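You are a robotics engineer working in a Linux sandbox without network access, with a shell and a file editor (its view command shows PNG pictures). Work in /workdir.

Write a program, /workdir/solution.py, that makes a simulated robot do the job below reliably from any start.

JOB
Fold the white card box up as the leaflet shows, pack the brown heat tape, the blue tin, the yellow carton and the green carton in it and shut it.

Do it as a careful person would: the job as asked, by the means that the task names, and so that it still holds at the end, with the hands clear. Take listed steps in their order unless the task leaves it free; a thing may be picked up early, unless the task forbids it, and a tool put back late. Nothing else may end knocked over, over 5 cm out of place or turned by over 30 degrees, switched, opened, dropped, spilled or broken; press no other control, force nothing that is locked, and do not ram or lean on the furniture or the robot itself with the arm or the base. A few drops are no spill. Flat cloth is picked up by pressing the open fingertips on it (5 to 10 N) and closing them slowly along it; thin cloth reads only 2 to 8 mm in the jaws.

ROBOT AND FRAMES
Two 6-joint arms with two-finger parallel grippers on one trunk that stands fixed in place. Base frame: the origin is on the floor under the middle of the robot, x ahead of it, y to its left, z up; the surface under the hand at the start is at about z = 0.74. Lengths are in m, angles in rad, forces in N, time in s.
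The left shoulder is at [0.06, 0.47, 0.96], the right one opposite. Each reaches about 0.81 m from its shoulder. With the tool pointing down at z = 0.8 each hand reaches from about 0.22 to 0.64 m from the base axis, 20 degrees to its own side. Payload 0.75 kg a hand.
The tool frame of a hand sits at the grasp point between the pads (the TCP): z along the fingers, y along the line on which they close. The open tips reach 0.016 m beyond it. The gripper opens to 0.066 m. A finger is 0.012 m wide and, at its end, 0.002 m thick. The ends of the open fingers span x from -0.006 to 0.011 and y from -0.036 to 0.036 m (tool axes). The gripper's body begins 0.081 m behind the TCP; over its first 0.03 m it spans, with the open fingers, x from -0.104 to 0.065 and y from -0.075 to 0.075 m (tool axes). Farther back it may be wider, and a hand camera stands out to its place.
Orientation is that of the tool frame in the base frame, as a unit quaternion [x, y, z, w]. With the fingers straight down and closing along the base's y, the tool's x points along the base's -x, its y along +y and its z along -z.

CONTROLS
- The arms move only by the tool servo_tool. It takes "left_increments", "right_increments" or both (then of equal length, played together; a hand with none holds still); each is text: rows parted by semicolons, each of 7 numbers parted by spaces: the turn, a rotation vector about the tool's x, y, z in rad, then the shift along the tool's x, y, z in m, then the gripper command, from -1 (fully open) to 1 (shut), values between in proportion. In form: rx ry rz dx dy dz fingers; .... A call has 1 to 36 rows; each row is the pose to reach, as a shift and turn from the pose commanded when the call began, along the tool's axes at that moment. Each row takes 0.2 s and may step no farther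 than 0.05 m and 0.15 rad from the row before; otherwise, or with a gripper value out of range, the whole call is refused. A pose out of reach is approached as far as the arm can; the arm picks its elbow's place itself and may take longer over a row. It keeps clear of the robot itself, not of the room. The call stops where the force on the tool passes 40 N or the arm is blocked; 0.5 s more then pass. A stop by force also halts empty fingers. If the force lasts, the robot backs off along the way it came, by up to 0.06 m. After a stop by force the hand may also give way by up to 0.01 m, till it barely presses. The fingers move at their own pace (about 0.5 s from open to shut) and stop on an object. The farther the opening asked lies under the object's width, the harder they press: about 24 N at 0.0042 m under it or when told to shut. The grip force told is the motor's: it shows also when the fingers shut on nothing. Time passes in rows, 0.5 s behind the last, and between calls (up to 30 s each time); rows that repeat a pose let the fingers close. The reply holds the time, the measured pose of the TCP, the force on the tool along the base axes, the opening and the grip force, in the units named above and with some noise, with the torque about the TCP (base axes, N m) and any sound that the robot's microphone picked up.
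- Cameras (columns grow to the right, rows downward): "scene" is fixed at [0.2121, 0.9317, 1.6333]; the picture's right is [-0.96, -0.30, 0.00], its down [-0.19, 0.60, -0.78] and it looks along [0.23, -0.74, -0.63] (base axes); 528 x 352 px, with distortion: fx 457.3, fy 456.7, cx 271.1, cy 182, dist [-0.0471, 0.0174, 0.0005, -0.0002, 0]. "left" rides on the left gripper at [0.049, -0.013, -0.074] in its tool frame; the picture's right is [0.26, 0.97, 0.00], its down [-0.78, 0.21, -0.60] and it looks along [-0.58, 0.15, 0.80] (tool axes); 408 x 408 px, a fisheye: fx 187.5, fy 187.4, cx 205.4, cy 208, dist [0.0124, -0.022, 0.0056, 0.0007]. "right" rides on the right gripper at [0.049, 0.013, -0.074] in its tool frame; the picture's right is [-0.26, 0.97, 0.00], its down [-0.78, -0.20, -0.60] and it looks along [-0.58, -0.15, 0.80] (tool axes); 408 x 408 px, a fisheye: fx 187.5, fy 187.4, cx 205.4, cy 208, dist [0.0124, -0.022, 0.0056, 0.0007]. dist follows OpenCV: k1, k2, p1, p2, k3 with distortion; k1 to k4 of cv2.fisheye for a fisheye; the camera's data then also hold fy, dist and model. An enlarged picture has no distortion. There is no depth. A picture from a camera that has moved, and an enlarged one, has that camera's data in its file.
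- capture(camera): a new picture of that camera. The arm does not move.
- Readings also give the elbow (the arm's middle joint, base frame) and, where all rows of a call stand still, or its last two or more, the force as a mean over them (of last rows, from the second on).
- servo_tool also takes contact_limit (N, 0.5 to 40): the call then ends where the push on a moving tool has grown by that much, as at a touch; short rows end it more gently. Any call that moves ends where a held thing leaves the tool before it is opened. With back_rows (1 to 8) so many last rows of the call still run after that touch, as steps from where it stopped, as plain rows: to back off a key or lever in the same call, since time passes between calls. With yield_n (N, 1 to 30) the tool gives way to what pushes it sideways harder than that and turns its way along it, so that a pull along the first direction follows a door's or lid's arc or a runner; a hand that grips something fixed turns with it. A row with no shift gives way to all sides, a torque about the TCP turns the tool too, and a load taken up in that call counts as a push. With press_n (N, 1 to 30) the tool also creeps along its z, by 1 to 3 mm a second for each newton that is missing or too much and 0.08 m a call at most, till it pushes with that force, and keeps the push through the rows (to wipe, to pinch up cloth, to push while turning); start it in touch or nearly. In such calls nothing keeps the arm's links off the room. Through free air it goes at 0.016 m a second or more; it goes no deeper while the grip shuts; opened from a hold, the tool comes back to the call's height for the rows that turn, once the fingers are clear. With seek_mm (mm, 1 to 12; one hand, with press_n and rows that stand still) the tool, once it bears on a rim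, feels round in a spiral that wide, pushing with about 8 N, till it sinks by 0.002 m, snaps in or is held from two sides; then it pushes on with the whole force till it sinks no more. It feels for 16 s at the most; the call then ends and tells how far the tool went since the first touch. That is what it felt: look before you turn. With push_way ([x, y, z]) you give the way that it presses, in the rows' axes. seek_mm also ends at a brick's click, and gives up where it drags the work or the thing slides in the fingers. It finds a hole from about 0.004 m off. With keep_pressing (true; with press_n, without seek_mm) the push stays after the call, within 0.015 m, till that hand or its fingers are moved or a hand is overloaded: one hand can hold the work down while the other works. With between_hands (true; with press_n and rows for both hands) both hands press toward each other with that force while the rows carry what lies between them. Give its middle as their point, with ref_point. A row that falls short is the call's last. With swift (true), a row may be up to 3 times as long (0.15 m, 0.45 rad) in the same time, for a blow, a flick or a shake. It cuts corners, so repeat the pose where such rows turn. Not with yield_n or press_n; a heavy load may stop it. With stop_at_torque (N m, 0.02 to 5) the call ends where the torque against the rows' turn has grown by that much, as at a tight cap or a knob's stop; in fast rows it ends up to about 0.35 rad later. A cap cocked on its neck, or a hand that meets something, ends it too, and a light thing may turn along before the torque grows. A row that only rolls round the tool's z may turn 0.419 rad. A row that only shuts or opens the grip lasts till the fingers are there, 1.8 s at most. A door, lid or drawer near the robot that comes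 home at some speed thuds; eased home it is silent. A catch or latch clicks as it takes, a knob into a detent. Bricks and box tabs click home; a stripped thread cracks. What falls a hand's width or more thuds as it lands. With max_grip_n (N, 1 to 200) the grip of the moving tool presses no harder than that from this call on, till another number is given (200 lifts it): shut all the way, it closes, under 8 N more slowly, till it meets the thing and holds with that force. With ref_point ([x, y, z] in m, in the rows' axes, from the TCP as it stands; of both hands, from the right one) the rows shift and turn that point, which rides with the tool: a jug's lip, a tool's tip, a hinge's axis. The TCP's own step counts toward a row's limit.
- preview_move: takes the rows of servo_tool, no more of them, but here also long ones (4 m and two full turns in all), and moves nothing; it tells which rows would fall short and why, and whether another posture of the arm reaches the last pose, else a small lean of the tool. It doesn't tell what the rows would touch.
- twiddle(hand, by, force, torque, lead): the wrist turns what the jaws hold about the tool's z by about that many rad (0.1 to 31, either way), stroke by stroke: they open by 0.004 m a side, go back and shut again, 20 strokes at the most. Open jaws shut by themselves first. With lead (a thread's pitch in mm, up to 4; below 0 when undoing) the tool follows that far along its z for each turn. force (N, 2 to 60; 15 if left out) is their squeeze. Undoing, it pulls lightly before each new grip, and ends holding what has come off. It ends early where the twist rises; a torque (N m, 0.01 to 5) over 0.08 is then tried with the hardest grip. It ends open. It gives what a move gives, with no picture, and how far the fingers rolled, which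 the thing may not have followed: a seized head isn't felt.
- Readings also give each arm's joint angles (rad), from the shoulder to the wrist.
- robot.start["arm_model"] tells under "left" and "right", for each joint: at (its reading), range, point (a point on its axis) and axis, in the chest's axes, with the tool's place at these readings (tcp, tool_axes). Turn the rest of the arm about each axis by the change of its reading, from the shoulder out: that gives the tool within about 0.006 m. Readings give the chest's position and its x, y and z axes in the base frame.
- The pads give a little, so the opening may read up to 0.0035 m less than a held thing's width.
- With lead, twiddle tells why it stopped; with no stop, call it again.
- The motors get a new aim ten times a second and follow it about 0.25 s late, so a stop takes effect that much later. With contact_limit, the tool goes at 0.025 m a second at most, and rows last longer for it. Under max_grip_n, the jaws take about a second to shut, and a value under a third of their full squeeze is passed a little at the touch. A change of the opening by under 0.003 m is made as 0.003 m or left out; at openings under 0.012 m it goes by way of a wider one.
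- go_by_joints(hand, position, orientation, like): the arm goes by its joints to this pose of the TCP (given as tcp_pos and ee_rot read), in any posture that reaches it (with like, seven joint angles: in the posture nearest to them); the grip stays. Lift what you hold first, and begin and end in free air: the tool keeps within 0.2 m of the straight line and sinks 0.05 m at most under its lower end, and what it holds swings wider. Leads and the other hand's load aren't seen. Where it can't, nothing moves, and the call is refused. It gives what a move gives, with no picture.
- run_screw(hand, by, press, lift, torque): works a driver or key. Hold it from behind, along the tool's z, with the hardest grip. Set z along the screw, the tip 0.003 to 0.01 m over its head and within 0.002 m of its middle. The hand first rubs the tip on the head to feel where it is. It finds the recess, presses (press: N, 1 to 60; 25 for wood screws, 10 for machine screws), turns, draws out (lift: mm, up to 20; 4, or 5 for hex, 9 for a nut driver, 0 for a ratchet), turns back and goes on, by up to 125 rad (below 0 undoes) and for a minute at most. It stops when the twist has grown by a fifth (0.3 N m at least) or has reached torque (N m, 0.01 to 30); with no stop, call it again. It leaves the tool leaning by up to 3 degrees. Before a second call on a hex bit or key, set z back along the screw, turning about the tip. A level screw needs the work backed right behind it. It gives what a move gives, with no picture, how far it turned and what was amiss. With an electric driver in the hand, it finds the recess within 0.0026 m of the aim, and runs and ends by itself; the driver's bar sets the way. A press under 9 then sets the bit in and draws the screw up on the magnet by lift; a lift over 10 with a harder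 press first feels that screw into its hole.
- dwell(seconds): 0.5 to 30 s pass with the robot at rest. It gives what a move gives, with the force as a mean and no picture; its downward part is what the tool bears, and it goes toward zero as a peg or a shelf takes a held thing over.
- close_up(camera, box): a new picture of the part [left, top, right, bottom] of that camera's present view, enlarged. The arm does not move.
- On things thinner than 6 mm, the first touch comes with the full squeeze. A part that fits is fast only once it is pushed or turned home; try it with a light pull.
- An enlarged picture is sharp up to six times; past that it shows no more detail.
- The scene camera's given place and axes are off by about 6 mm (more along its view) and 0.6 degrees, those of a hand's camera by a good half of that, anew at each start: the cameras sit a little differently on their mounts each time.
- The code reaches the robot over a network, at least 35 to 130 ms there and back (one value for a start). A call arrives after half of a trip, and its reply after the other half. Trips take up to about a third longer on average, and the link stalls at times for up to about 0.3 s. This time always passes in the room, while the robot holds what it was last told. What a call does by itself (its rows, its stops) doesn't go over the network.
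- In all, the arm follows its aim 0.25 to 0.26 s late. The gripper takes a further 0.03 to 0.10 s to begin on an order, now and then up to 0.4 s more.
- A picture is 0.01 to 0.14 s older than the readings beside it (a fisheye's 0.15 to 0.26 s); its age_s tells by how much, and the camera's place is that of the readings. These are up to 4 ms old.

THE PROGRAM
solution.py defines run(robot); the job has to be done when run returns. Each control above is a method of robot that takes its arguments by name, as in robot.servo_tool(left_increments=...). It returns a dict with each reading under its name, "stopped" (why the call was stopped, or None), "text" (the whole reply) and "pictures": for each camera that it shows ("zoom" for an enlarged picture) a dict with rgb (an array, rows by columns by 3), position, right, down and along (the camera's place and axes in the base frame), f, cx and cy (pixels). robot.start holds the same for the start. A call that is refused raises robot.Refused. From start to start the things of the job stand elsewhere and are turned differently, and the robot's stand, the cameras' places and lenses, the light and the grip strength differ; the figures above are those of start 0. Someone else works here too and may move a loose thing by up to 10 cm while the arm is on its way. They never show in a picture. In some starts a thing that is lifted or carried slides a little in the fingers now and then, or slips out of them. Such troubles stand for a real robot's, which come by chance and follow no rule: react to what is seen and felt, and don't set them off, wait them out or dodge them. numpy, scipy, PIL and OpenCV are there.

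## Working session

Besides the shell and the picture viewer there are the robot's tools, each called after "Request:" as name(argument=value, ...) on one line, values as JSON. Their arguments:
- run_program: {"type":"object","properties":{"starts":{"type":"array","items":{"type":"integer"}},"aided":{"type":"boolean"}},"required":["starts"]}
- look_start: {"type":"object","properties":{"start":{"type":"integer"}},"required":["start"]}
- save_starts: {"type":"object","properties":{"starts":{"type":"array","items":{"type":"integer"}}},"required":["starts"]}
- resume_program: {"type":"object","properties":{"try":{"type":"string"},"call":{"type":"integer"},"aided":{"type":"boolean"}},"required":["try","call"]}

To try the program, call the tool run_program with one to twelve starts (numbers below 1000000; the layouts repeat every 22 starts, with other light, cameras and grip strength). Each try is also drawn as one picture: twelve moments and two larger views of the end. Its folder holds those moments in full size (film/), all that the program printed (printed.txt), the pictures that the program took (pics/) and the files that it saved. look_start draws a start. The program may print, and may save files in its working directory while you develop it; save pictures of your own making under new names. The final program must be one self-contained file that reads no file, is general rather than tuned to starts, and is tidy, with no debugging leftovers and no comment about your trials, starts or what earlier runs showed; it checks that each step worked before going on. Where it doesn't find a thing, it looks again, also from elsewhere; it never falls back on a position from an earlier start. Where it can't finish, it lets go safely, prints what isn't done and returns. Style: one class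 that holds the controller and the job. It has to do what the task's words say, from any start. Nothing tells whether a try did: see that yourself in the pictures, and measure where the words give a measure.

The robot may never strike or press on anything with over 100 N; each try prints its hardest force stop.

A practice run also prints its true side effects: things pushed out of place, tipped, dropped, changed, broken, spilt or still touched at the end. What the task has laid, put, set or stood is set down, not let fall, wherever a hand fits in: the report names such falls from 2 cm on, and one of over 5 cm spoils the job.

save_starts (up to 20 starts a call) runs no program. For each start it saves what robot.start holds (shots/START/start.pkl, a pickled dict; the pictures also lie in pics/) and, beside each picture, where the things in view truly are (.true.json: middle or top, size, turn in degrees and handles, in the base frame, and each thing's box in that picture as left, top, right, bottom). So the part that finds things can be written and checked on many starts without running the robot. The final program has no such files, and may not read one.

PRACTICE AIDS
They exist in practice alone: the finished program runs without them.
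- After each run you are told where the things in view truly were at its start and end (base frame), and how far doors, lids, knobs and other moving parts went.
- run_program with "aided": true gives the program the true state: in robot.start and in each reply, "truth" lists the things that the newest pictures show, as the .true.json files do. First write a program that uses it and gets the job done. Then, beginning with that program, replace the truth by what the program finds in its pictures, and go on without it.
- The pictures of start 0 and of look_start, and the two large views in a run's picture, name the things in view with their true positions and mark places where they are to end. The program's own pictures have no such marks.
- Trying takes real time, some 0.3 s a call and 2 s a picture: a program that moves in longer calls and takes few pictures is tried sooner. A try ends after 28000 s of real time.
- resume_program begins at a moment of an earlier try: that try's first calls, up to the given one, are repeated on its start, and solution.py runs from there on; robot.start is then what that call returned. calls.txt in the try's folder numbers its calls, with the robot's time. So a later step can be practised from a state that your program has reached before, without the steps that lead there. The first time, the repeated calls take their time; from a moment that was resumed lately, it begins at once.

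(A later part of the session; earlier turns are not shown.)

View /workdir/tmp/m.png

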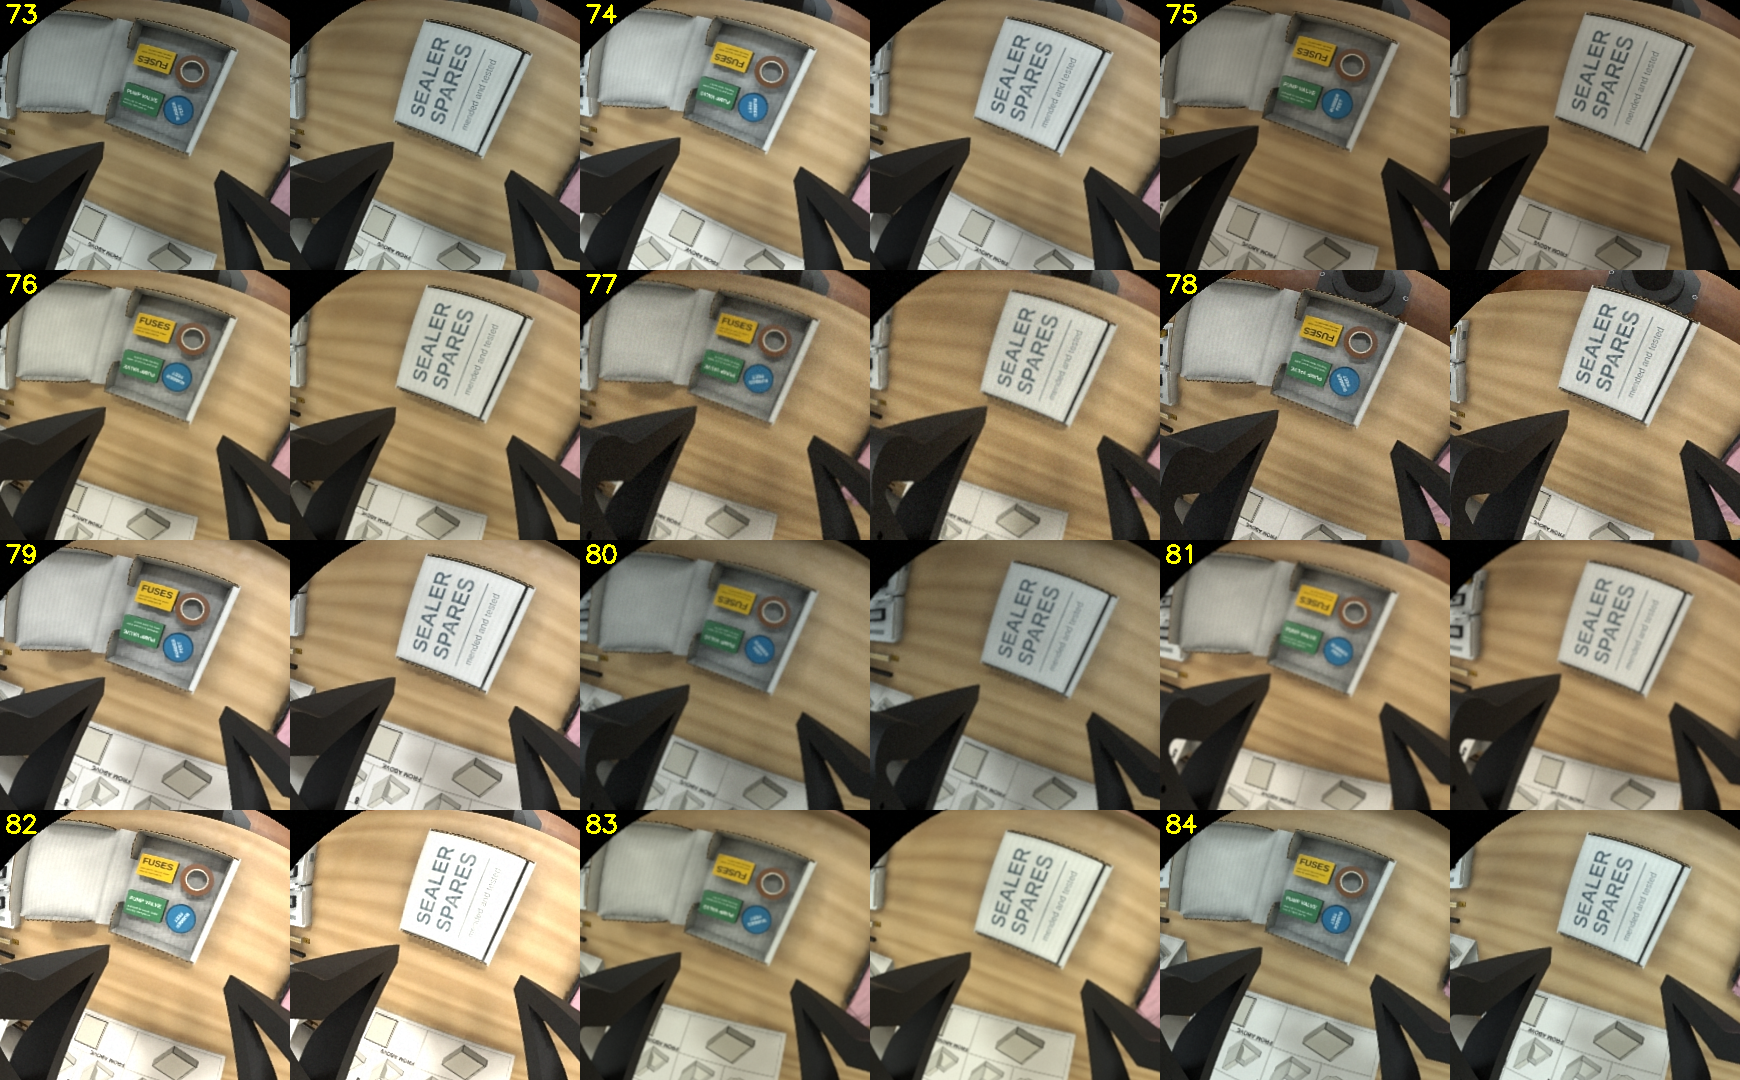

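View /workdir/runs/093_start74/film.png

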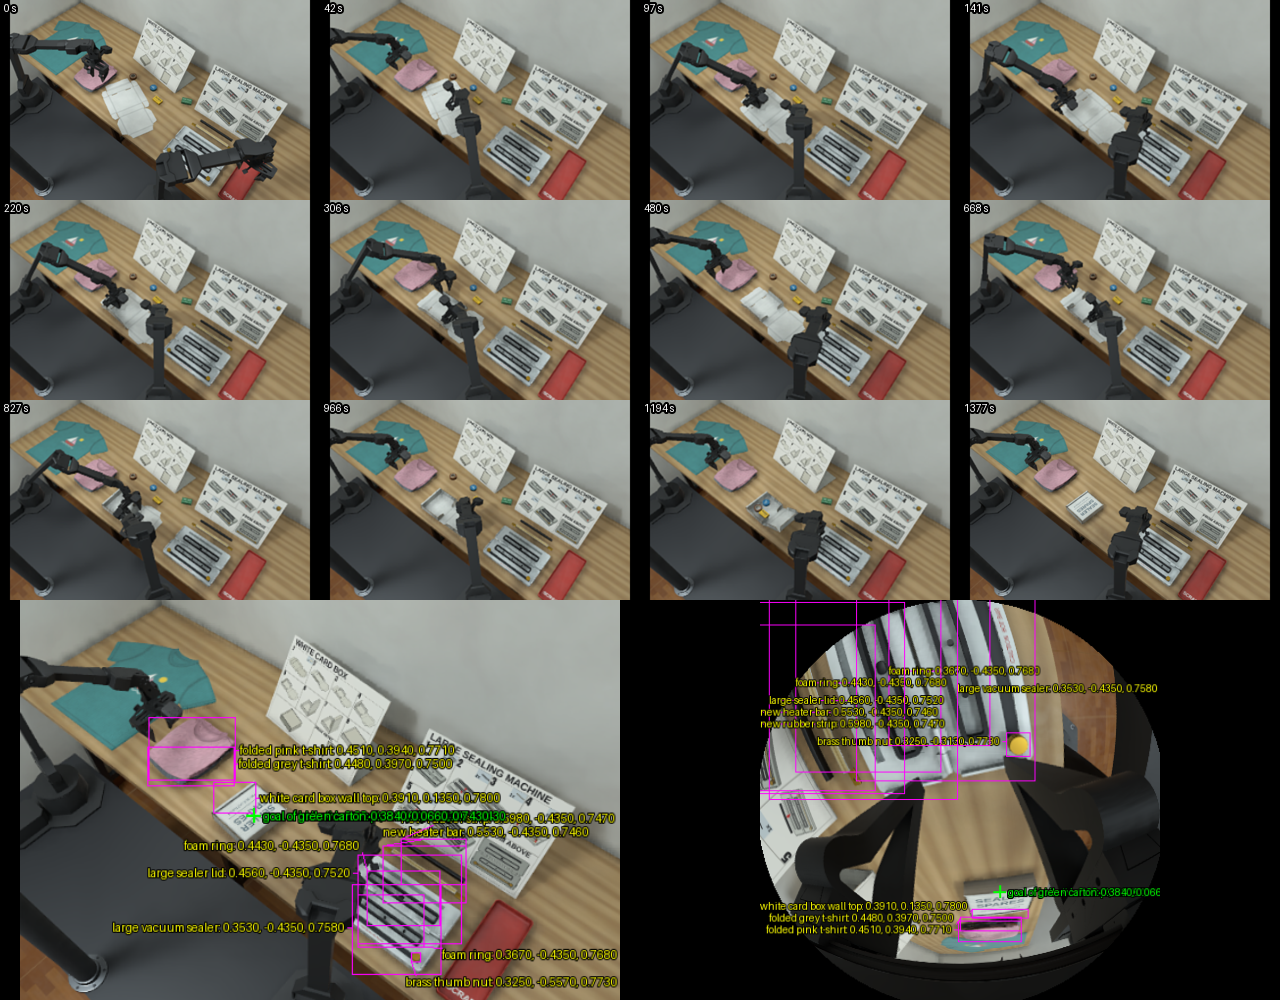

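```bash
cd /workdir; cat src/head.txt; ls runs | head -20; ls tmp | grep -i -E "leaf|zoom" 
```

```text
"""Fold the white card box, pack the four things in it and shut it.

The box is modelled as rigid panels on creases. Its pose, the angles of its creases and the errors of the arms and
the hand cameras are estimated together from pictures, and each step is repeated till a picture shows its result.
"""
003_start6
004_start13
005_start6
006_start13
006_start7
007_start7
008_start3
008_start7
009_start5
010_start7
011_start7
012_start7
013_start7
014_start7
015_start7
016_start7
017_start7
018_start7
019_start7
020_start7
leaf.png
```

View /workdir/tmp/leaf.png

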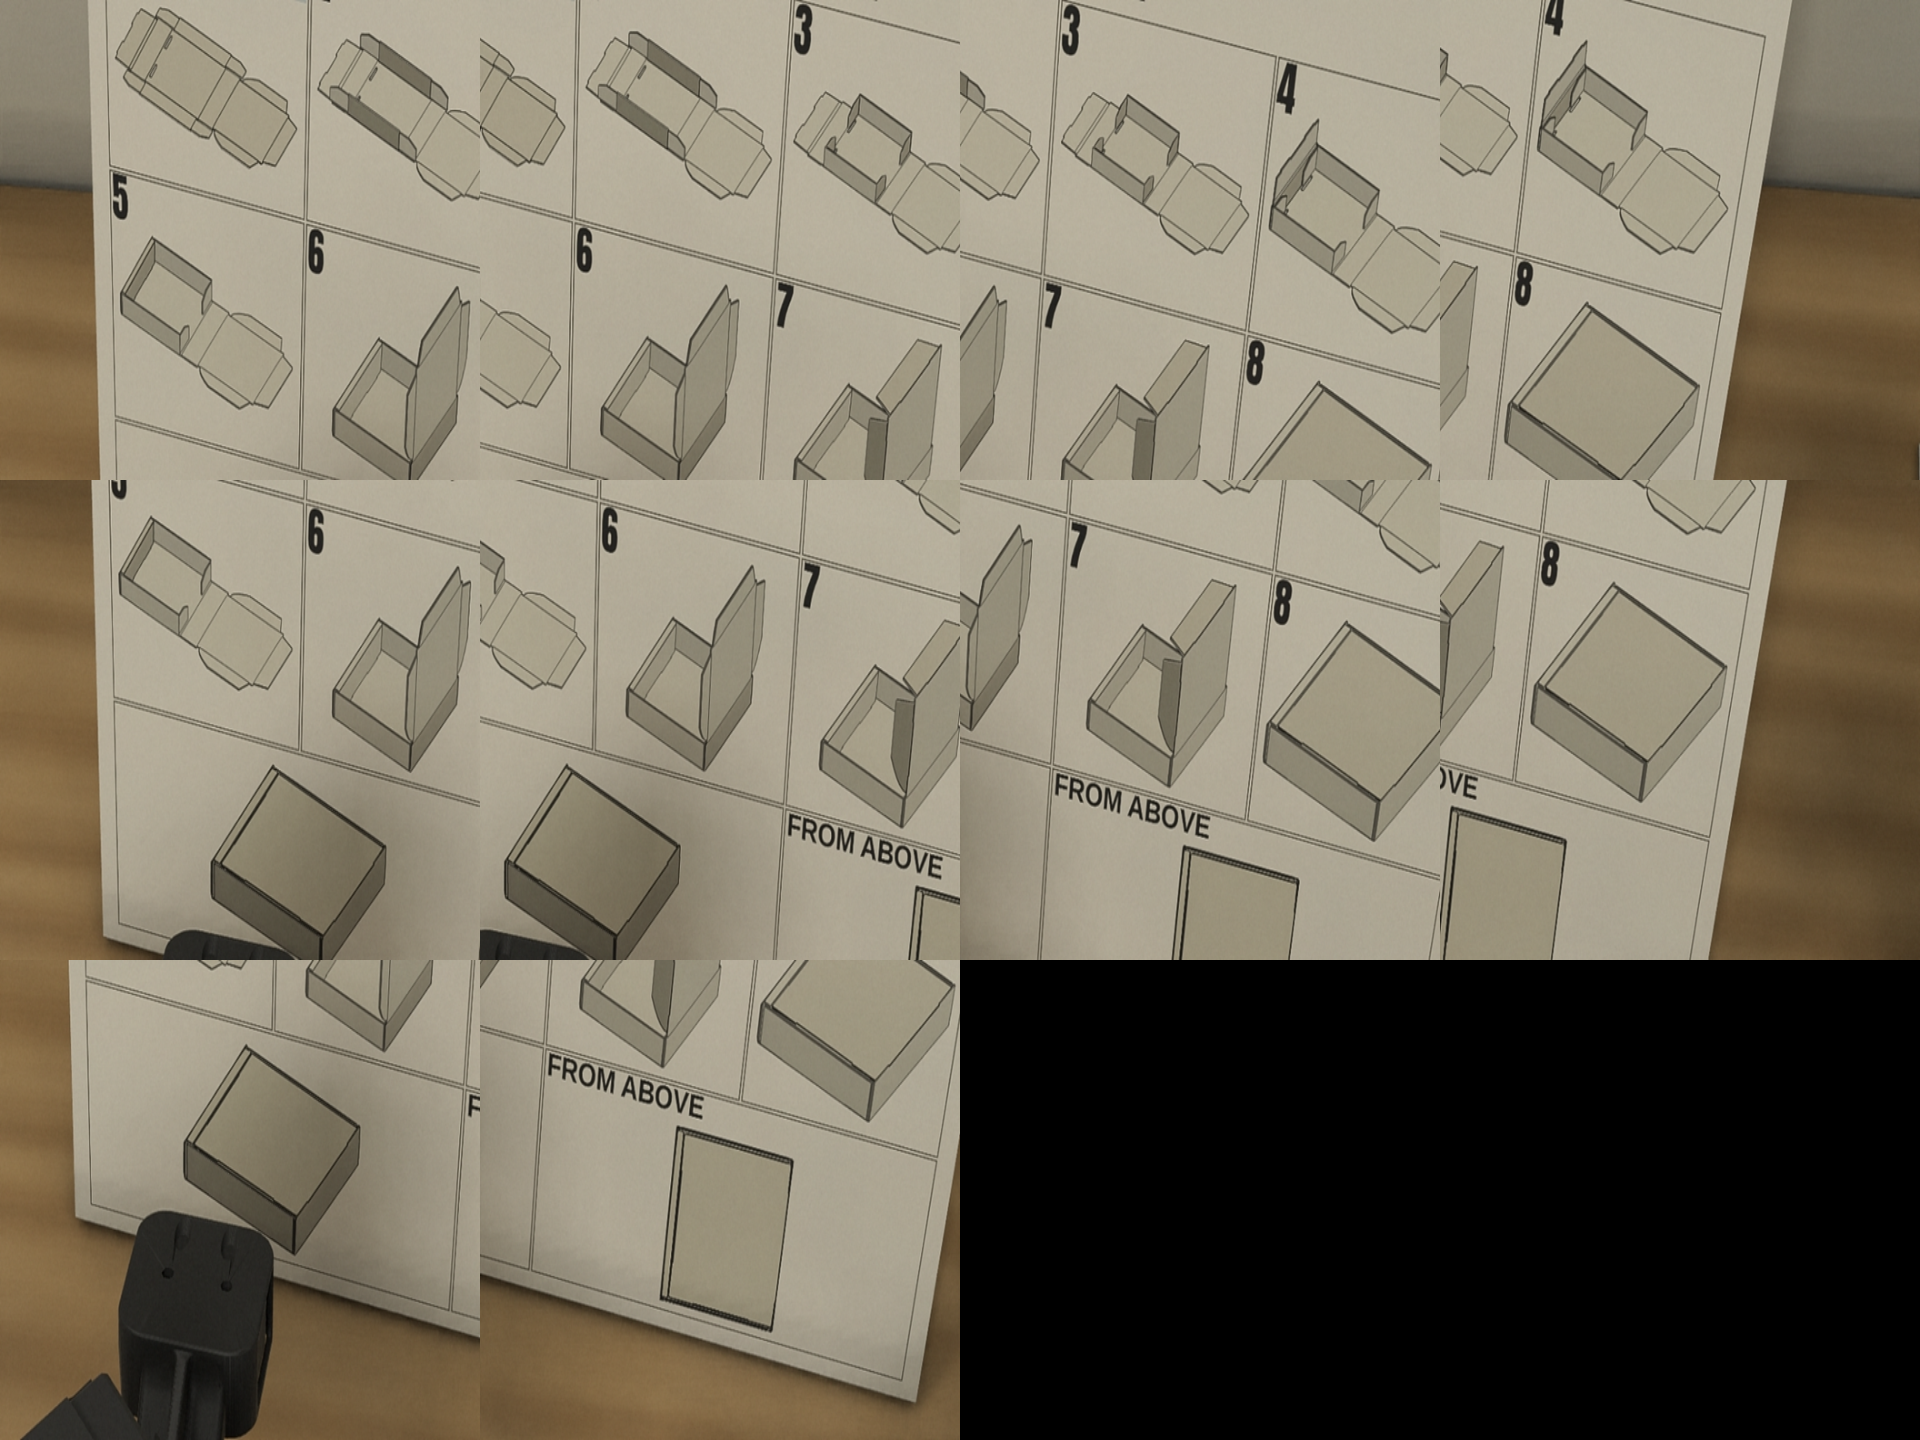

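```bash
cd /workdir; sed -n 1,520p src/c_job.py
```

```text
    # ------------------------------------------------------------ getting about

    def planned(self, hand):
        return self.true_tool(hand, self.plan[hand])[0]

    def at(self, tip, R):
        """Tool pose with the middle of the fingertips at a point; both given in the box's frame."""
        return self.box() @ pose(R, np.asarray(tip, float) - R @ TIP)

    def leaning(self, hand, lean):
        """Tool axes for a hand that leans to its own side, with its camera on that side."""
        return axes((0, -SIDE[hand] * np.sin(lean * DEG), -np.cos(lean * DEG)), SIDE[hand] * Y)

    def reach(self, hand, target, opening, hold=0):
        """Go through free air to a pose, by way of a height that clears the box."""
        top = max(apply(frame, np.c_[o, 0 * o[:, 0]])[:, 2].max() for frame, o in zip(self.frames(), PANELS.outline))
        start, end = (self.lifted(hand, T, max(top + 0.03, TABLE_Z + 0.07) - apply(T, TIP)[2]) for T in (self.planned(hand), target))
        self.travel(hand, [(start, self.asked[hand]), (end, opening), (target, opening)], hold)

    def arrive(self, hand, target, opening, hold=1):
        """Reach a pose close to the box, and make up what the arm lacks of it."""
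        self.reach(hand, target, opening, hold)
        self.settle(hand, within=2 * MM, tries=1, hold=hold)

    def lifted(self, hand, tool, by):
        """A tool pose raised by so much, and drawn towards the shoulder where it would else be out of reach."""
        tool = shift(max(by, 0) * Z) @ tool
        arm = apply(tool, -0.2 * Z) - self.arm[hand].point[1]
        return shift(-max(np.linalg.norm(arm) - WRIST_REACH, 0) * 1.1 * unit(arm * (1, 1, 0))) @ tool

    def let_go(self, hand):
        """Take the push and the squeeze off a hand and lift it."""
        opening = max(self.opening[hand] + 5 * MM * (self.reply[hand + '_grip_force'] > 3), self.asked[hand])
        start = self.planned(hand)
        eased = [(start, opening, self.push[hand] * t) for t in (0.6, 0.3, 0)]
        self.move(speed=0.1, **{hand: eased + [self.lifted(hand, start, 50 * MM)]})

    def stand_by(self, hand):
        """Park a hand. It always comes in the same way, so its readings there tell which pose a stop has left commanded."""
        if self.push[hand].any():
            self.let_go(hand)
        q = self.parking[hand]
        if np.abs(self.plan[hand] - q).max() > 1e-6:
            self.reach(hand, self.true_tool(hand, q + 3 * DEG)[0], self.asked[hand])
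            self.play({hand: [(q + t * DEG, self.asked[hand], np.zeros(3)) for t in (3, 1.5, 0)]}, hold=2)
            reading = forward(self.arm[hand], self.q[hand])[0]
            drift = reading @ inv(self.parked.setdefault(hand, reading))
            off = np.linalg.norm(gap(reading, self.parked[hand]).reshape(2, 3), axis=1)
            self.note_drift(hand, off)
            if hand in self.interrupted and (off > (5 * MM, 0.8 * DEG)).any():
                self.aim[hand] = drift @ self.aim[hand]
            self.interrupted.discard(hand)

    def overlook(self, hand, ahead=0.0):
        """Bring a hand's camera high over the table, turned forward by this angle."""
        self.stand_by(OTHER[hand])
        R = turn(-Y * ahead * DEG) @ turn(-X * SIDE[hand] * 12 * DEG) @ axes(-Z, -X)
        self.reach(hand, pose(R, (0.41 + 0.003 * ahead, 0.04 + SIDE[hand] * 0.07, TABLE_Z + 0.22)), JAW_MAX, hold=3)

    def hold_down(self, hand, u, v, lean, opening, force):
        """Press the box to the table with the open fingertips, unless the hand does so already."""
        if self.push[hand].any():
            return
        R = self.leaning(hand, lean)
        height = CARD / 2 - ((finger_corners(1, opening)[:4] - TIP) @ R[2]).min()
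        self.reach(hand, self.at((u, v, height + 60 * MM), R), opening, hold=2)
        self.look(hand)
        on = self.at((u, v, height), R)
        self.move(speed=0.08, **{hand: shift(5 * MM * Z) @ on})
        self.move(speed=0.02, hold=1, **{hand: [on, (on, opening, -force * Z)]})

    # ------------------------------------------------------------ trying till it has worked

    def until(self, what, done, step, creases=(), tries=4, enough=None):
        """Repeat a step, which is told the number of the attempt, till it is seen to have worked.

        When the tries are used up, a result that is only good enough will do."""
        for attempt in range(tries):
            if done():
                return
            try:
                self.keep_place()
                step(attempt)
            except Setback as setback:
                print(f'{what}: {setback}')
                self.recover(creases)
        if not (enough or done)():
            raise Trouble(f'{what} did not work')

    def withdraw(self):
        self.carrying = False
        for hand in HANDS:
            if apply(self.tool(hand), TIP)[2] < TABLE_Z + 0.13:
                self.let_go(hand)
        for hand in HANDS:
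            self.stand_by(hand)

    def recover(self, creases=()):
        """Take the hands away and see anew how the box lies."""
        self.withdraw()
        for name in creases:
            self.expect(name, self.fold(name), 25)
        self.find_box()

    def find_box(self):
        for hand, ahead in (('left', -5), ('right', -5), ('left', -20), ('right', 10)):
            try:
                self.overlook(hand, ahead)
                self.look(hand, 6 * MM, ANYWHERE, least=0.55)
                return self.stand_by(hand)
            except Setback:
                continue
        raise Trouble('the box cannot be found')

    def calibrate(self, hand):
        """Learn a hand's errors from pictures of the flat blank and of its own fingertips."""
        side = SIDE[hand]
        self.overlook(hand)
        self.learn_white(self.look(hand, ANYWHERE, far=0))
        centre = np.array([0.35, 0.03 + side * 0.06, TABLE_Z + 0.095])
        for yaw, tilt, offset in ((0, (0, 0), (0, 0, 0)), (0.6, (-0.5, 0.4), (-0.03, 0, -0.02)),
                                  (-1.5, (-0.5, -0.1), (0.07, -0.05, -0.02))):
            R = turn((side * tilt[0], tilt[1], 0)) @ turn(Z * side * yaw) @ axes(-Z, -X)
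            self.travel(hand, [(pose(R, centre + np.multiply(offset, (1, side, 1))), JAW_MAX)], hold=3)
            if yaw == 0:
                self.fit_fingers(hand, make_view(self.robot.close_up(camera=hand, box=[110, 110, 310, 310])['pictures']['zoom']))
            self.look(hand, 0, far=0)

    def get_bearings(self):
        for hand in HANDS:
            for _ in range(4):
                known = self.x.copy(), self.cov.copy()
                try:
                    self.calibrate(hand)
                    break
                except Setback:
                    self.x, self.cov = known
            else:
                raise Trouble('the blank cannot be found')
        try:
            self.overlook('left')
            self.look('left', 0, far=0)
        except Setback:
            self.find_box()

    # ------------------------------------------------------------ sliding the box

    def lies_at(self, place, within):
        off = gap(self.box(), place)
        return abs(off[0]) < within and abs(off[1]) < 1.5 * within and abs(off[5]) < 8 * within

    def keep_place(self):
        if self.place is not None and not self.lies_at(self.place, 11 * MM):
            self.withdraw()
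            self.slide_box(self.place)

    def assume_box(self, place):
        self.x[SLOT['box'][[0, 1, 5]]] = *place[:2, 3], rotvec(place)[2]

    def drag_blank(self, place, force):
        """Slide the blank under the fingertips of both hands."""
        def spot(u, v):
            clear_of_stand = (0.285 - apply(self.box(), v * Y)[0]) / self.box()[0, 0]
            return np.clip(clear_of_stand, u, 0.095), v, CARD / 2

        def touch(hand, box, up=0.0, force=0.0, way=0):
            R = self.leaning(hand, 14)
            return pose(R, apply(box, spots[hand]) + (up + MM) * Z - R @ TIP), 4 * MM, force * (0.35 * way - Z)

        spots = {'left': spot(-0.02, 0.03), 'right': spot(0.045, -0.195)}
        for hand in HANDS:
            self.reach(hand, *touch(hand, self.box(), 60 * MM)[:2], hold=2)
        self.look('left')
        start = self.box()
        self.move(speed=0.08, **{h: touch(h, start, 5 * MM) for h in HANDS})
        self.move(speed=0.02, hold=1, **{h: [touch(h, start), touch(h, start, 0, force)] for h in HANDS})
        steps = 1 + int(max(np.linalg.norm(gap(touch(h, start)[0], touch(h, place)[0])) for h in HANDS) / (8 * MM))
        beyond = about(apply(place, -0.085 * Y), Z, np.clip(0.4 * gap(start, place)[5], -4 * DEG, 4 * DEG)) @ place
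        path = [blend(start, beyond, t) for t in np.linspace(0, 1, steps + 1)[1:]]
        ways = {h: unit(apply(beyond, spots[h]) - apply(start, spots[h]) + 1e-6) for h in HANDS}
        self.move(speed=0.1, hold=2, **{h: [touch(h, box, 0, force, ways[h]) for box in path] for h in HANDS})
        self.note('dragged', 'left'); self.note('dragged', 'right')
        self.assume_box(place)
        self.move(speed=0.12, hold=3, **{h: [touch(h, beyond, 0, force * t) for t in np.linspace(1, -0.2, 7)]
                                         + [(touch(h, place, 110 * MM)[0], JAW_MAX)] for h in HANDS})
        self.look('left', 10 * MM)

    def lead_box(self, place):
        """Slide the box by its front wall."""
        x, y, _ = self.box()[:3, 3]
        R = turn(Y * np.interp(x - 0.6 * y, (0.31, 0.5), (4, 27)) * DEG) @ axes(-Z, -X)
        hold = pose(R, (np.clip(0.37 - x, -0.04, 0.05), 0.0683, 0.025) - R @ TIP)

        def above(box, height):
            return self.lifted('left', box @ hold, height)

        self.stand_by('right')
        self.reach('left', above(self.box(), 80 * MM), JAW_MAX, hold=3)
        self.look('left')
        start = self.box()
        self.arrive('left', above(start, 25 * MM), 26 * MM)
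        self.move(speed=0.05, left=start @ hold)
        self.move(hold=5, grip=14, left=(start @ hold, 0))
        self.move(speed=0.05, hold=2, grip=14, left=[blend(start, place, t) @ hold for t in np.linspace(0.1, 1, 10)])
        self.note('led', 'left')
        self.assume_box(place)
        self.move(speed=0.08, hold=3, left=[(place @ hold, opening * MM) for opening in (10, 14, 20, 26)]
                  + [above(place, 25 * MM), (above(place, 90 * MM), JAW_MAX)])
        self.look('left', 6 * MM)

    def slide_box(self, place):
        """Bring the box to a working place, and keep it there from now on."""
        self.place = None
        self.until('sliding the box', lambda: self.lies_at(place, 6 * MM),
                   lambda attempt: self.lead_box(place) if self.locked else self.drag_blank(place, 6 + attempt), tries=6)
        self.place = place
        for hand in HANDS:
            self.stand_by(hand)

    # ------------------------------------------------------------ working at a crease

    def crease(self, name, along=0.0, towards=Y, lean=0.0):
        """A frame on a crease of the blank as it lies on the table: x leads out over the flat panel, z is up.

        The hand's camera is to be on the side of the box's direction `towards`, and the hand leans that way."""
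        i = PANELS.index[name]
        way = PANELS.way[i]
        frame = self.box() @ pose(np.c_[way, np.cross(Z, way), Z], PANELS.pivot[i])
        facing = np.sign(frame[:3, 1] @ self.box()[:3, :3] @ towards)
        return SimpleNamespace(frame=frame @ shift(facing * along * Y), outer=facing, inner=-facing,
                               upright=axes((0, -facing * np.sin(lean * DEG), -np.cos(lean * DEG)), facing * Y))

    def footed(self, crease, roll, opening, finger, out, height):
        """Tool pose rolled over the crease, with one fingertip this far out from it and this high."""
        R = turn(-Y * roll * DEG) @ crease.upright
        place = out * X - R @ (TIP + finger * opening / 2 * Y)
        place[2] = height - (finger_corners(finger, opening)[:4] @ R[2]).min()
        return crease.frame @ pose(R, place)

    def lever_up(self, hand, name, width, start, top, rest, force, **how):
        """One stroke: a finger pins the card inside the crease, the other grips the panel's rim and rolls it up.

        The pinning finger slides if the jaws squeeze harder than it presses, so the squeeze grows only once it bears
        the whole press. The rim is let down gently: if it snaps back, it keeps nothing of the stroke.
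        Tells whether the rim was still held at the top."""
        inset = 58 * MM - width

        def span(angle):
            across, _, up = turn(-Y * angle * DEG) @ (width, 0, -CARD / 2) + (inset, 0, -CARD / 2 - width * np.sin(start * DEG))
            return np.arctan2(up, across) / DEG + np.interp(angle - start, (0, 8, 30), (0, 0.7, 1.5)), np.hypot(across, up)

        def pinned(roll, opening, height=CARD / 2):
            return self.footed(crease, roll, opening, crease.inner, -inset - MM, height)

        def stroke(angle, inward=0.0):
            roll, opening = span(angle)
            return pinned(roll, opening - MM), opening - 10 * MM, crease.frame[:3, :3] @ (-inward, 0, -force)

        def beside(off, height):
            return self.footed(crease, low - 2, wide, crease.outer, wide - inset + off, height), wide

        crease, (low, wide) = self.crease(name, **how), span(start)
        if np.linalg.norm(gap(self.planned(hand), beside(6 * MM, 25 * MM)[0])[:3]) > 30 * MM:
            self.reach(hand, *beside(6 * MM, 25 * MM), hold=2)
            self.look(hand)
            crease = self.crease(name, **how)
        self.move(speed=0.06, hold=1, **{hand: [beside(6 * MM, height * MM) for height in (22, 9, 6)]})
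        self.settle(hand, within=MM)
        self.move(speed=0.02, hold=1, firm=True, **{hand: [beside(5 * MM, -CARD / 2), beside(-MM, -CARD / 2)]
                                                    + [(pinned(low, wide), wide, -t * force * Z) for t in (0, 0.47, 1)]})
        self.move(speed=0.07, hold=3, firm=True, grip=force - 5, **{hand: stroke(start)})
        self.note('squeezed ' + name, hand, wide)
        self.move(speed=0.07, firm=True, grip=force - 5, **{hand: [stroke(a) for a in np.linspace(start, start + 5, 6)[1:]]})
        self.move(speed=0.07, hold=10, firm=True, grip=force, **{hand: [stroke(a, 2) for a in np.linspace(start + 5, top, 9)[1:]]})
        self.note('top %.0f>%.0f f%d' % (start, top, force), hand, span(top)[1])
        held = self.reply[hand + '_grip_force'] > 5
        roll, openings = span(rest)[0], np.linspace(self.opening[hand], JAW_MAX, 7)
        eased = [(pinned(roll, w, CARD / 2 + up * MM), w, -t * force * Z)
                 for w, up, t in zip(openings, (0, 0, 0.5, 1.5, 3, 4.5, 6), (0.6, 0.27, 0, 0, 0, 0, 0))]
        self.move(speed=0.1, hold=2, grip=force,
                  **{hand: [stroke(a) for a in np.linspace(top, rest, 5)[1:]] + eased + [pinned(0, JAW_MAX, 35 * MM)]})
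        return held

    def lift_rim(self, hand, names, width, **how):
        """Lever a flat panel (the last of these creases) till its rim stays far enough off the table to be caught.

        The finger gets little hold on a rim that lies flat, so the strokes grow as the rim rises.
        A slip calls for more force, and a rim that was held but has sprung back for a higher stroke."""
        def slope():
            return max(sum(self.fold(name) for name in names), 0)

        def stroke(attempt):
            nonlocal force, rise
            start = slope()
            top = start + len(names) * rise + min(2 * start, 10) * (len(names) == 1)
            held = self.lever_up(hand, names[0], width, start, top, max(top - 12 * len(names), start + 4), force, **how)
            for name in names:
                self.expect(name, start / len(names) + 5, 5)
            self.look(hand, least=0.58)
            if slope() < start + 2:
                rise += 3 if held else -2 * (force == 21)
                force = min(force + 3 * (attempt > 0 or not held), 21)

        force, rise = 15, 16 if len(names) == 1 else 22
        self.until(f'lifting the {names[-1]} panel', lambda: slope() > 8, stroke, names, tries=12)

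    def swing(self, hand, name, links, shapes, rest, torque, opening, hold, dwell=0, **how):
        """Carry a raised rim round with the pad of the outer finger, through these angles of its creases and back."""
        roll, depth = -10, 10 * MM

        def stop(angles, back=0.0, effort=1.0):
            headings = np.cumsum(angles) * DEG
            ways = np.c_[np.cos(headings), 0 * headings, np.sin(headings)]
            normal = np.cross(ways[-1], Y)
            rim = links @ ways - normal * CARD / 2
            slant = max(headings[-1], (84.4 + roll) * DEG)
            dip = min(depth, (rim[2] + CARD / 2 - 0.5 * MM) / np.sin(slant))
            out, _, height = rim - dip * np.array([np.cos(slant), 0, np.sin(slant)])
            bent = np.clip((angles[0] - shapes[0][0]) / (shapes[-1][0] - shapes[0][0]), 0, 1)
            inward = np.interp(headings[-1] / DEG, (35, 70), (3, 0))
            force = normal * torque * np.sqrt(bent) / (np.sum(links) - depth) - ways[-1] * inward
            place = self.footed(crease, roll, opening, crease.outer, out + back, height)
            return place, opening, effort * crease.frame[:3, :3] @ force

        crease = self.crease(name, **how)
        self.arrive(hand, shift(20 * MM * Z) @ stop(shapes[0], 6 * MM, 0)[0], opening)
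        self.hold_down(OTHER[hand], **hold)
        crease = self.crease(name, **how)
        self.move(speed=0.08, **{hand: stop(shapes[0], 6 * MM, 0)})
        stops = [stop(shapes[0], 0, 0)] + [stop(angles) for angles in (*shapes, shapes[-1], shapes[-1])]
        self.follow(hand, stops, speed=0.04, braced=True)
        if dwell:
            self.take(self.robot.dwell(seconds=dwell))
        self.note('swung', hand); self.peek(hand, 'over')
        self.trim[hand] *= 0
        clear = stop(rest, 9 * MM, 0)[0]
        back = [stop(angles, 0, 0.3) for angles in np.linspace(shapes[-1], rest, 5)]
        self.move(speed=0.06, hold=2, braced=True, **{hand: back + [clear, shift(30 * MM * Z) @ clear]})

    def fold_over(self, hand, name, width, angle, least, lever, **how):
        """Fold a panel that lies on the table so far over that it springs back no farther than to the least angle."""
        def step(attempt):
            self.lift_rim(hand, [name], width, **lever)
            shapes = np.linspace(self.fold(name), min(angle + 4 * attempt, 177), 13)[:, None]
            self.swing(hand, name, np.array([width]), shapes, [least], **how)
            self.expect(name, least + 4, 7)
            for ear, parent in zip(PANELS.names, PANELS.parent):
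                if parent == PANELS.index[name]:
                    self.expect(ear, -17, 8)
            self.look(hand)

        self.until(f'folding the {name} panel', lambda: self.fold(name) > least, step, [name],
                   enough=lambda: self.fold(name) > least - 4)
        self.stand_by(OTHER[hand])

    def fold_sides(self):
        for name, angle, u, lever_lean, lean in (('side-', 153, 15 * MM, 5, 14), ('side+', 156, -15 * MM, 10, 22)):
            self.fold_over('left', name, 37 * MM, angle, 86.5, dict(along=0.045, lean=lever_lean),
                           hold=dict(u=u, v=-0.045, lean=36, opening=0.05, force=17),
                           torque=0.17, opening=0.05, dwell=5, along=0.045, lean=lean)

    def crease_lid(self):
        """Crease the wings square and the flap less than square: its spring is what holds the lid shut."""
        for name, u, lever_lean, lean in (('wing-', 0.01, 3, 8), ('wing+', 0, 8, 18)):
            self.fold_over('right', name, 29.3 * MM, 168, 86, dict(towards=-Y, along=0.025, lean=lever_lean),
                           hold=dict(u=u, v=-0.12, lean=30, opening=0.06, force=20),
                           torque=0.19, opening=0.035, towards=-Y, along=0.025, lean=lean)
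        self.fold_over('right', 'flap', 29.3 * MM, 130, 60, dict(towards=-X),
                       hold=dict(u=0, v=-0.095, lean=28, opening=0.03, force=20), torque=0.13, opening=0.028, towards=-X)

    # ------------------------------------------------------------ pushing at a panel that stands free

    def frames_with(self, **angles):
        folds = self.x[SLOT['folds']].copy()
        for name, angle in angles.items():
            folds[PANELS.index[name]] = angle * DEG
        return dict(zip(PANELS.names, panel_frames(self.box(), folds)))

    def against(self, frame, name, point, R, opening=0.0, finger=0):
        """Tool pose with a fingertip (0: both) at a point of a panel, backed off till it just touches the outer face."""
        tool = pose(R, apply(frame, (*point, 0)) - R @ (TIP + finger * opening / 2 * Y))
        points = apply(inv(frame) @ tool, finger_points(opening, (finger,) if finger else (1, -1)))
        depth = points[covers(PANELS.index[name], points, MM), 2].max() + CARD / 2
        return shift(-depth * frame[:3, 2]) @ tool

    def fold_ear(self, hand, name, angle):
        i, lean, rest = PANELS.index[name], 18, 90
        side = np.sign(PANELS.pivot[i, 0])
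        finger = side * np.sign(self.leaning(hand, lean)[0, 1])

        def stop(a, back=0.0, force=0.0, up=0.0):
            frame, opening = self.frames_with(**{name: a})[name], np.interp(a, (-20, 30), (38, 28)) * MM
            point = (side * (SIDE_U + np.interp(a, (0, 90), (8, 15)) * MM), PANELS.way[i, 1] * (EAR_V + 34 * MM))
            R = self.box()[:3, :3] @ turn(Y * side * np.interp(a, (-30, 0, 120), (2, 5, 0)) * DEG) @ self.leaning(hand, lean)
            place = self.against(frame, name, point, R, opening, finger)
            return shift(frame[:3, :3] @ (side * up, 0, -back)) @ place, opening, force * frame[:3, 2]

        self.hold_down(OTHER[hand], 0, -SIDE[hand] * 0.092, lean=26, opening=0.06, force=14)
        self.arrive(hand, *stop(self.fold(name), 11 * MM, up=40 * MM)[:2], hold=2)
        self.expect(name, self.fold(name), 5)
        self.look(hand, MM)
        start = self.fold(name)
        self.move(speed=0.06, hold=8, **{hand: [stop(start, 11 * MM, up=35 * MM), stop(start, 10 * MM)]
                                         + [stop(a, 0, 1.2) for a in np.linspace(start, angle, 14)]})
        self.peek(hand, 'over')
        self.move(speed=0.07, hold=2, **{hand: [stop(a) for a in np.linspace(angle, rest, 5)]
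                                         + [stop(rest, 14 * MM), stop(rest, 14 * MM, up=40 * MM)]})
        self.expect(name, 84, 7)
        self.expect(PANELS.names[PANELS.parent[i]], self.fold(PANELS.names[PANELS.parent[i]]) - 2, 3)
        self.look(hand, MM)

    def square_side(self, name, lean, angle):
        """Nudge a side that has sagged outward back to upright."""
        R = self.box()[:3, :3] @ self.leaning('left', lean)
        point = (np.sign(PANELS.pivot[PANELS.index[name], 0]) * (SIDE_U + 26 * MM), 0.04)

        def stop(a, back=0.0, force=0.0):
            frame = self.frames_with(**{name: a})[name]
            return shift(-back * frame[:3, 2]) @ self.against(frame, name, point, R), 0, force * frame[:3, 2]

        self.hold_down('right', 0, -0.092, lean=26, opening=0.06, force=14)
        start = self.fold(name)
        first = stop(start, 10 * MM)[0]
        self.arrive('left', shift(25 * MM * Z) @ first, 0)
        self.move(speed=0.04, hold=10, left=[first] + [stop(a, 0, 2) for a in np.linspace(start, angle, 4)])
        self.move(speed=0.05, hold=2, left=[first, (shift(35 * MM * Z) @ first, 30 * MM)])
        self.expect(name, 89, 4)
        self.look('left', MM)

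    def fold_ears(self):
        for hand, end in (('right', 'back'), ('left', 'front')):
            for h in HANDS:
                self.stand_by(h)
            for name in (end + ' ear+', end + ' ear-'):
                self.until(f'folding the {name}', lambda: self.fold(name) > 72,
                           lambda attempt: self.fold_ear(hand, name, 160 + 4 * attempt), [name])
        for name, lean in (('side-', 10), ('side+', 18)):
            self.until(f'squaring the {name} panel', lambda: self.fold(name) > 86.5,
                       lambda attempt: self.square_side(name, lean, 97 + 5 * attempt), [name],
                       tries=2, enough=lambda: self.fold(name) > 83)
        self.stand_by('right')

    # ------------------------------------------------------------ the front wall

    def front_shape(self):
        return np.array([self.fold(name) for name in FRONT])

    def raise_front(self, attempt):
        self.lift_rim('left', FRONT[1:], 41.8 * MM, towards=-X)
        rest = (46, 10, 10)
        self.swing('left', 'front', np.array([38.1, 6.7, 35.1]) * MM, np.linspace(self.front_shape(), (89, 22, 22), 14), rest,
                   torque=0.16, opening=0.04, hold=FRONT_HOLD, towards=-X)
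        for name, angle, spread in zip(FRONT, rest, (18, 6, 6)):
            self.expect(name, angle, spread)
        self.look('left', MM)

    def astride(self, shape, lean, opening=None, back=0.0, force=0.0, reach=27 * MM):
        """The left hand over the front wall: one fingertip on the inner wall, the other this far off the outer one."""
        crease = self.crease('front', towards=-X)
        frames = self.frames_with(**dict(zip(FRONT, shape)))
        R = crease.frame[:3, :3] @ turn(Y * lean * DEG) @ crease.upright
        inner, front = frames['inner'], frames['front']
        place = shift(-back * inner[:3, 2]) @ self.against(inner, 'inner', (0, 0.1164 + reach), R, 0, crease.inner)
        across = crease.outer * R[:, 1]
        if opening is None:
            opening = (apply(inv(front) @ place, TIP)[2] + CARD / 2) / -(across @ front[:3, 2])
        return shift(across * opening / 2) @ place, opening, force * inner[:3, 2]

    def roll_front(self, attempt):
        """Roll the front wall over the ears, till the jaws hold it between them."""
        def pinch(shape, lean, squeeze):
            place, opening, _ = self.astride(shape, lean, reach=29 * MM)
            return place, opening - squeeze * MM

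        def outside(front, back=0.0, force=0.0):
            frame, crease = self.frames_with(front=front)['front'], self.crease('front', towards=-X)
            R = crease.frame[:3, :3] @ turn(Y * 32 * DEG) @ crease.upright
            place = self.against(frame, 'front', (0, 0.1), R, 0.056, crease.outer)
            return shift(-back * frame[:3, 2]) @ place, 0.056, force * frame[:3, 2]

        self.hold_down('right', **FRONT_HOLD)
        start = self.front_shape()
        upright, over = np.maximum(start, (87, 14, 30)), np.maximum(start, (88, 78, 36))
        if start[1:].sum() < 60:
            first, way = self.astride(start, 28, 0.048, 10 * MM), Z
            path = [self.astride(a, 28, 0.048, 0, 2) for a in np.linspace(start, upright, 6)]
            further = [self.astride(a, 28, 0.048, 0, 4) for a in np.linspace(upright, over, 6)]
        else:
            first, way = outside(start[0], 7 * MM), self.frames_with()['front'][:3, 1]
            path = [outside(a, 0, 3) for a in np.linspace(start[0], 87, 6)]
            further = [self.astride(upright, 28, None, 5 * MM)] + [pinch(a, 28, 2) for a in np.linspace(upright, over, 4)]
        self.arrive('left', shift(25 * MM * way) @ first[0], first[1])
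        self.move(speed=0.08, left=first)
        try:
            self.move(speed=0.05, hold=3, braced=True, left=path)
            self.move(speed=0.05, hold=1, braced=True, left=further)
            self.peek('left', 'down')
            shapes = np.maximum(start, [(89, 84, 38), (90, 90, 48), (90, 92, 60)])
            self.move(speed=0.04, hold=2, left=[pinch(*stop) for stop in zip(shapes, (22, 8, -5), (2, 3, 5))])
            self.note('low', 'left'); self.peek('left', 'low')
            self.lock_front((-4, -3, -1, 1, 3, 5) if attempt else (-5, -5, -4, -2, 1, 3))
        finally:
            self.leave_front()
        for name, angle, spread in zip(FRONT, (70, 65, 75), (14, 12, 20)):
            self.expect(name, angle, spread)
        for side in '+-':
            self.expect('front ear' + side, 89, 3)
        self.look('left')

    def lock_front(self, leans):
        """Work the wall between the jaws till its tabs click into their slots.

        The tabs land on the floor short of the slots. Squeezing the wall at its very foot, while the jaws go through
        these leans outward, gets them across; leaning the jaws inward then pushes them in."""
        def leaned(lean, width, squeeze=0.0, push=0.0):
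            R = crease.frame[:3, :3] @ turn(Y * lean * DEG) @ crease.upright
            return pose(R, outer - R @ (TIP + crease.outer * width / 2 * Y)), width - squeeze, -push * Z

        crease, shut = self.crease('front', towards=-X), 9 * MM
```

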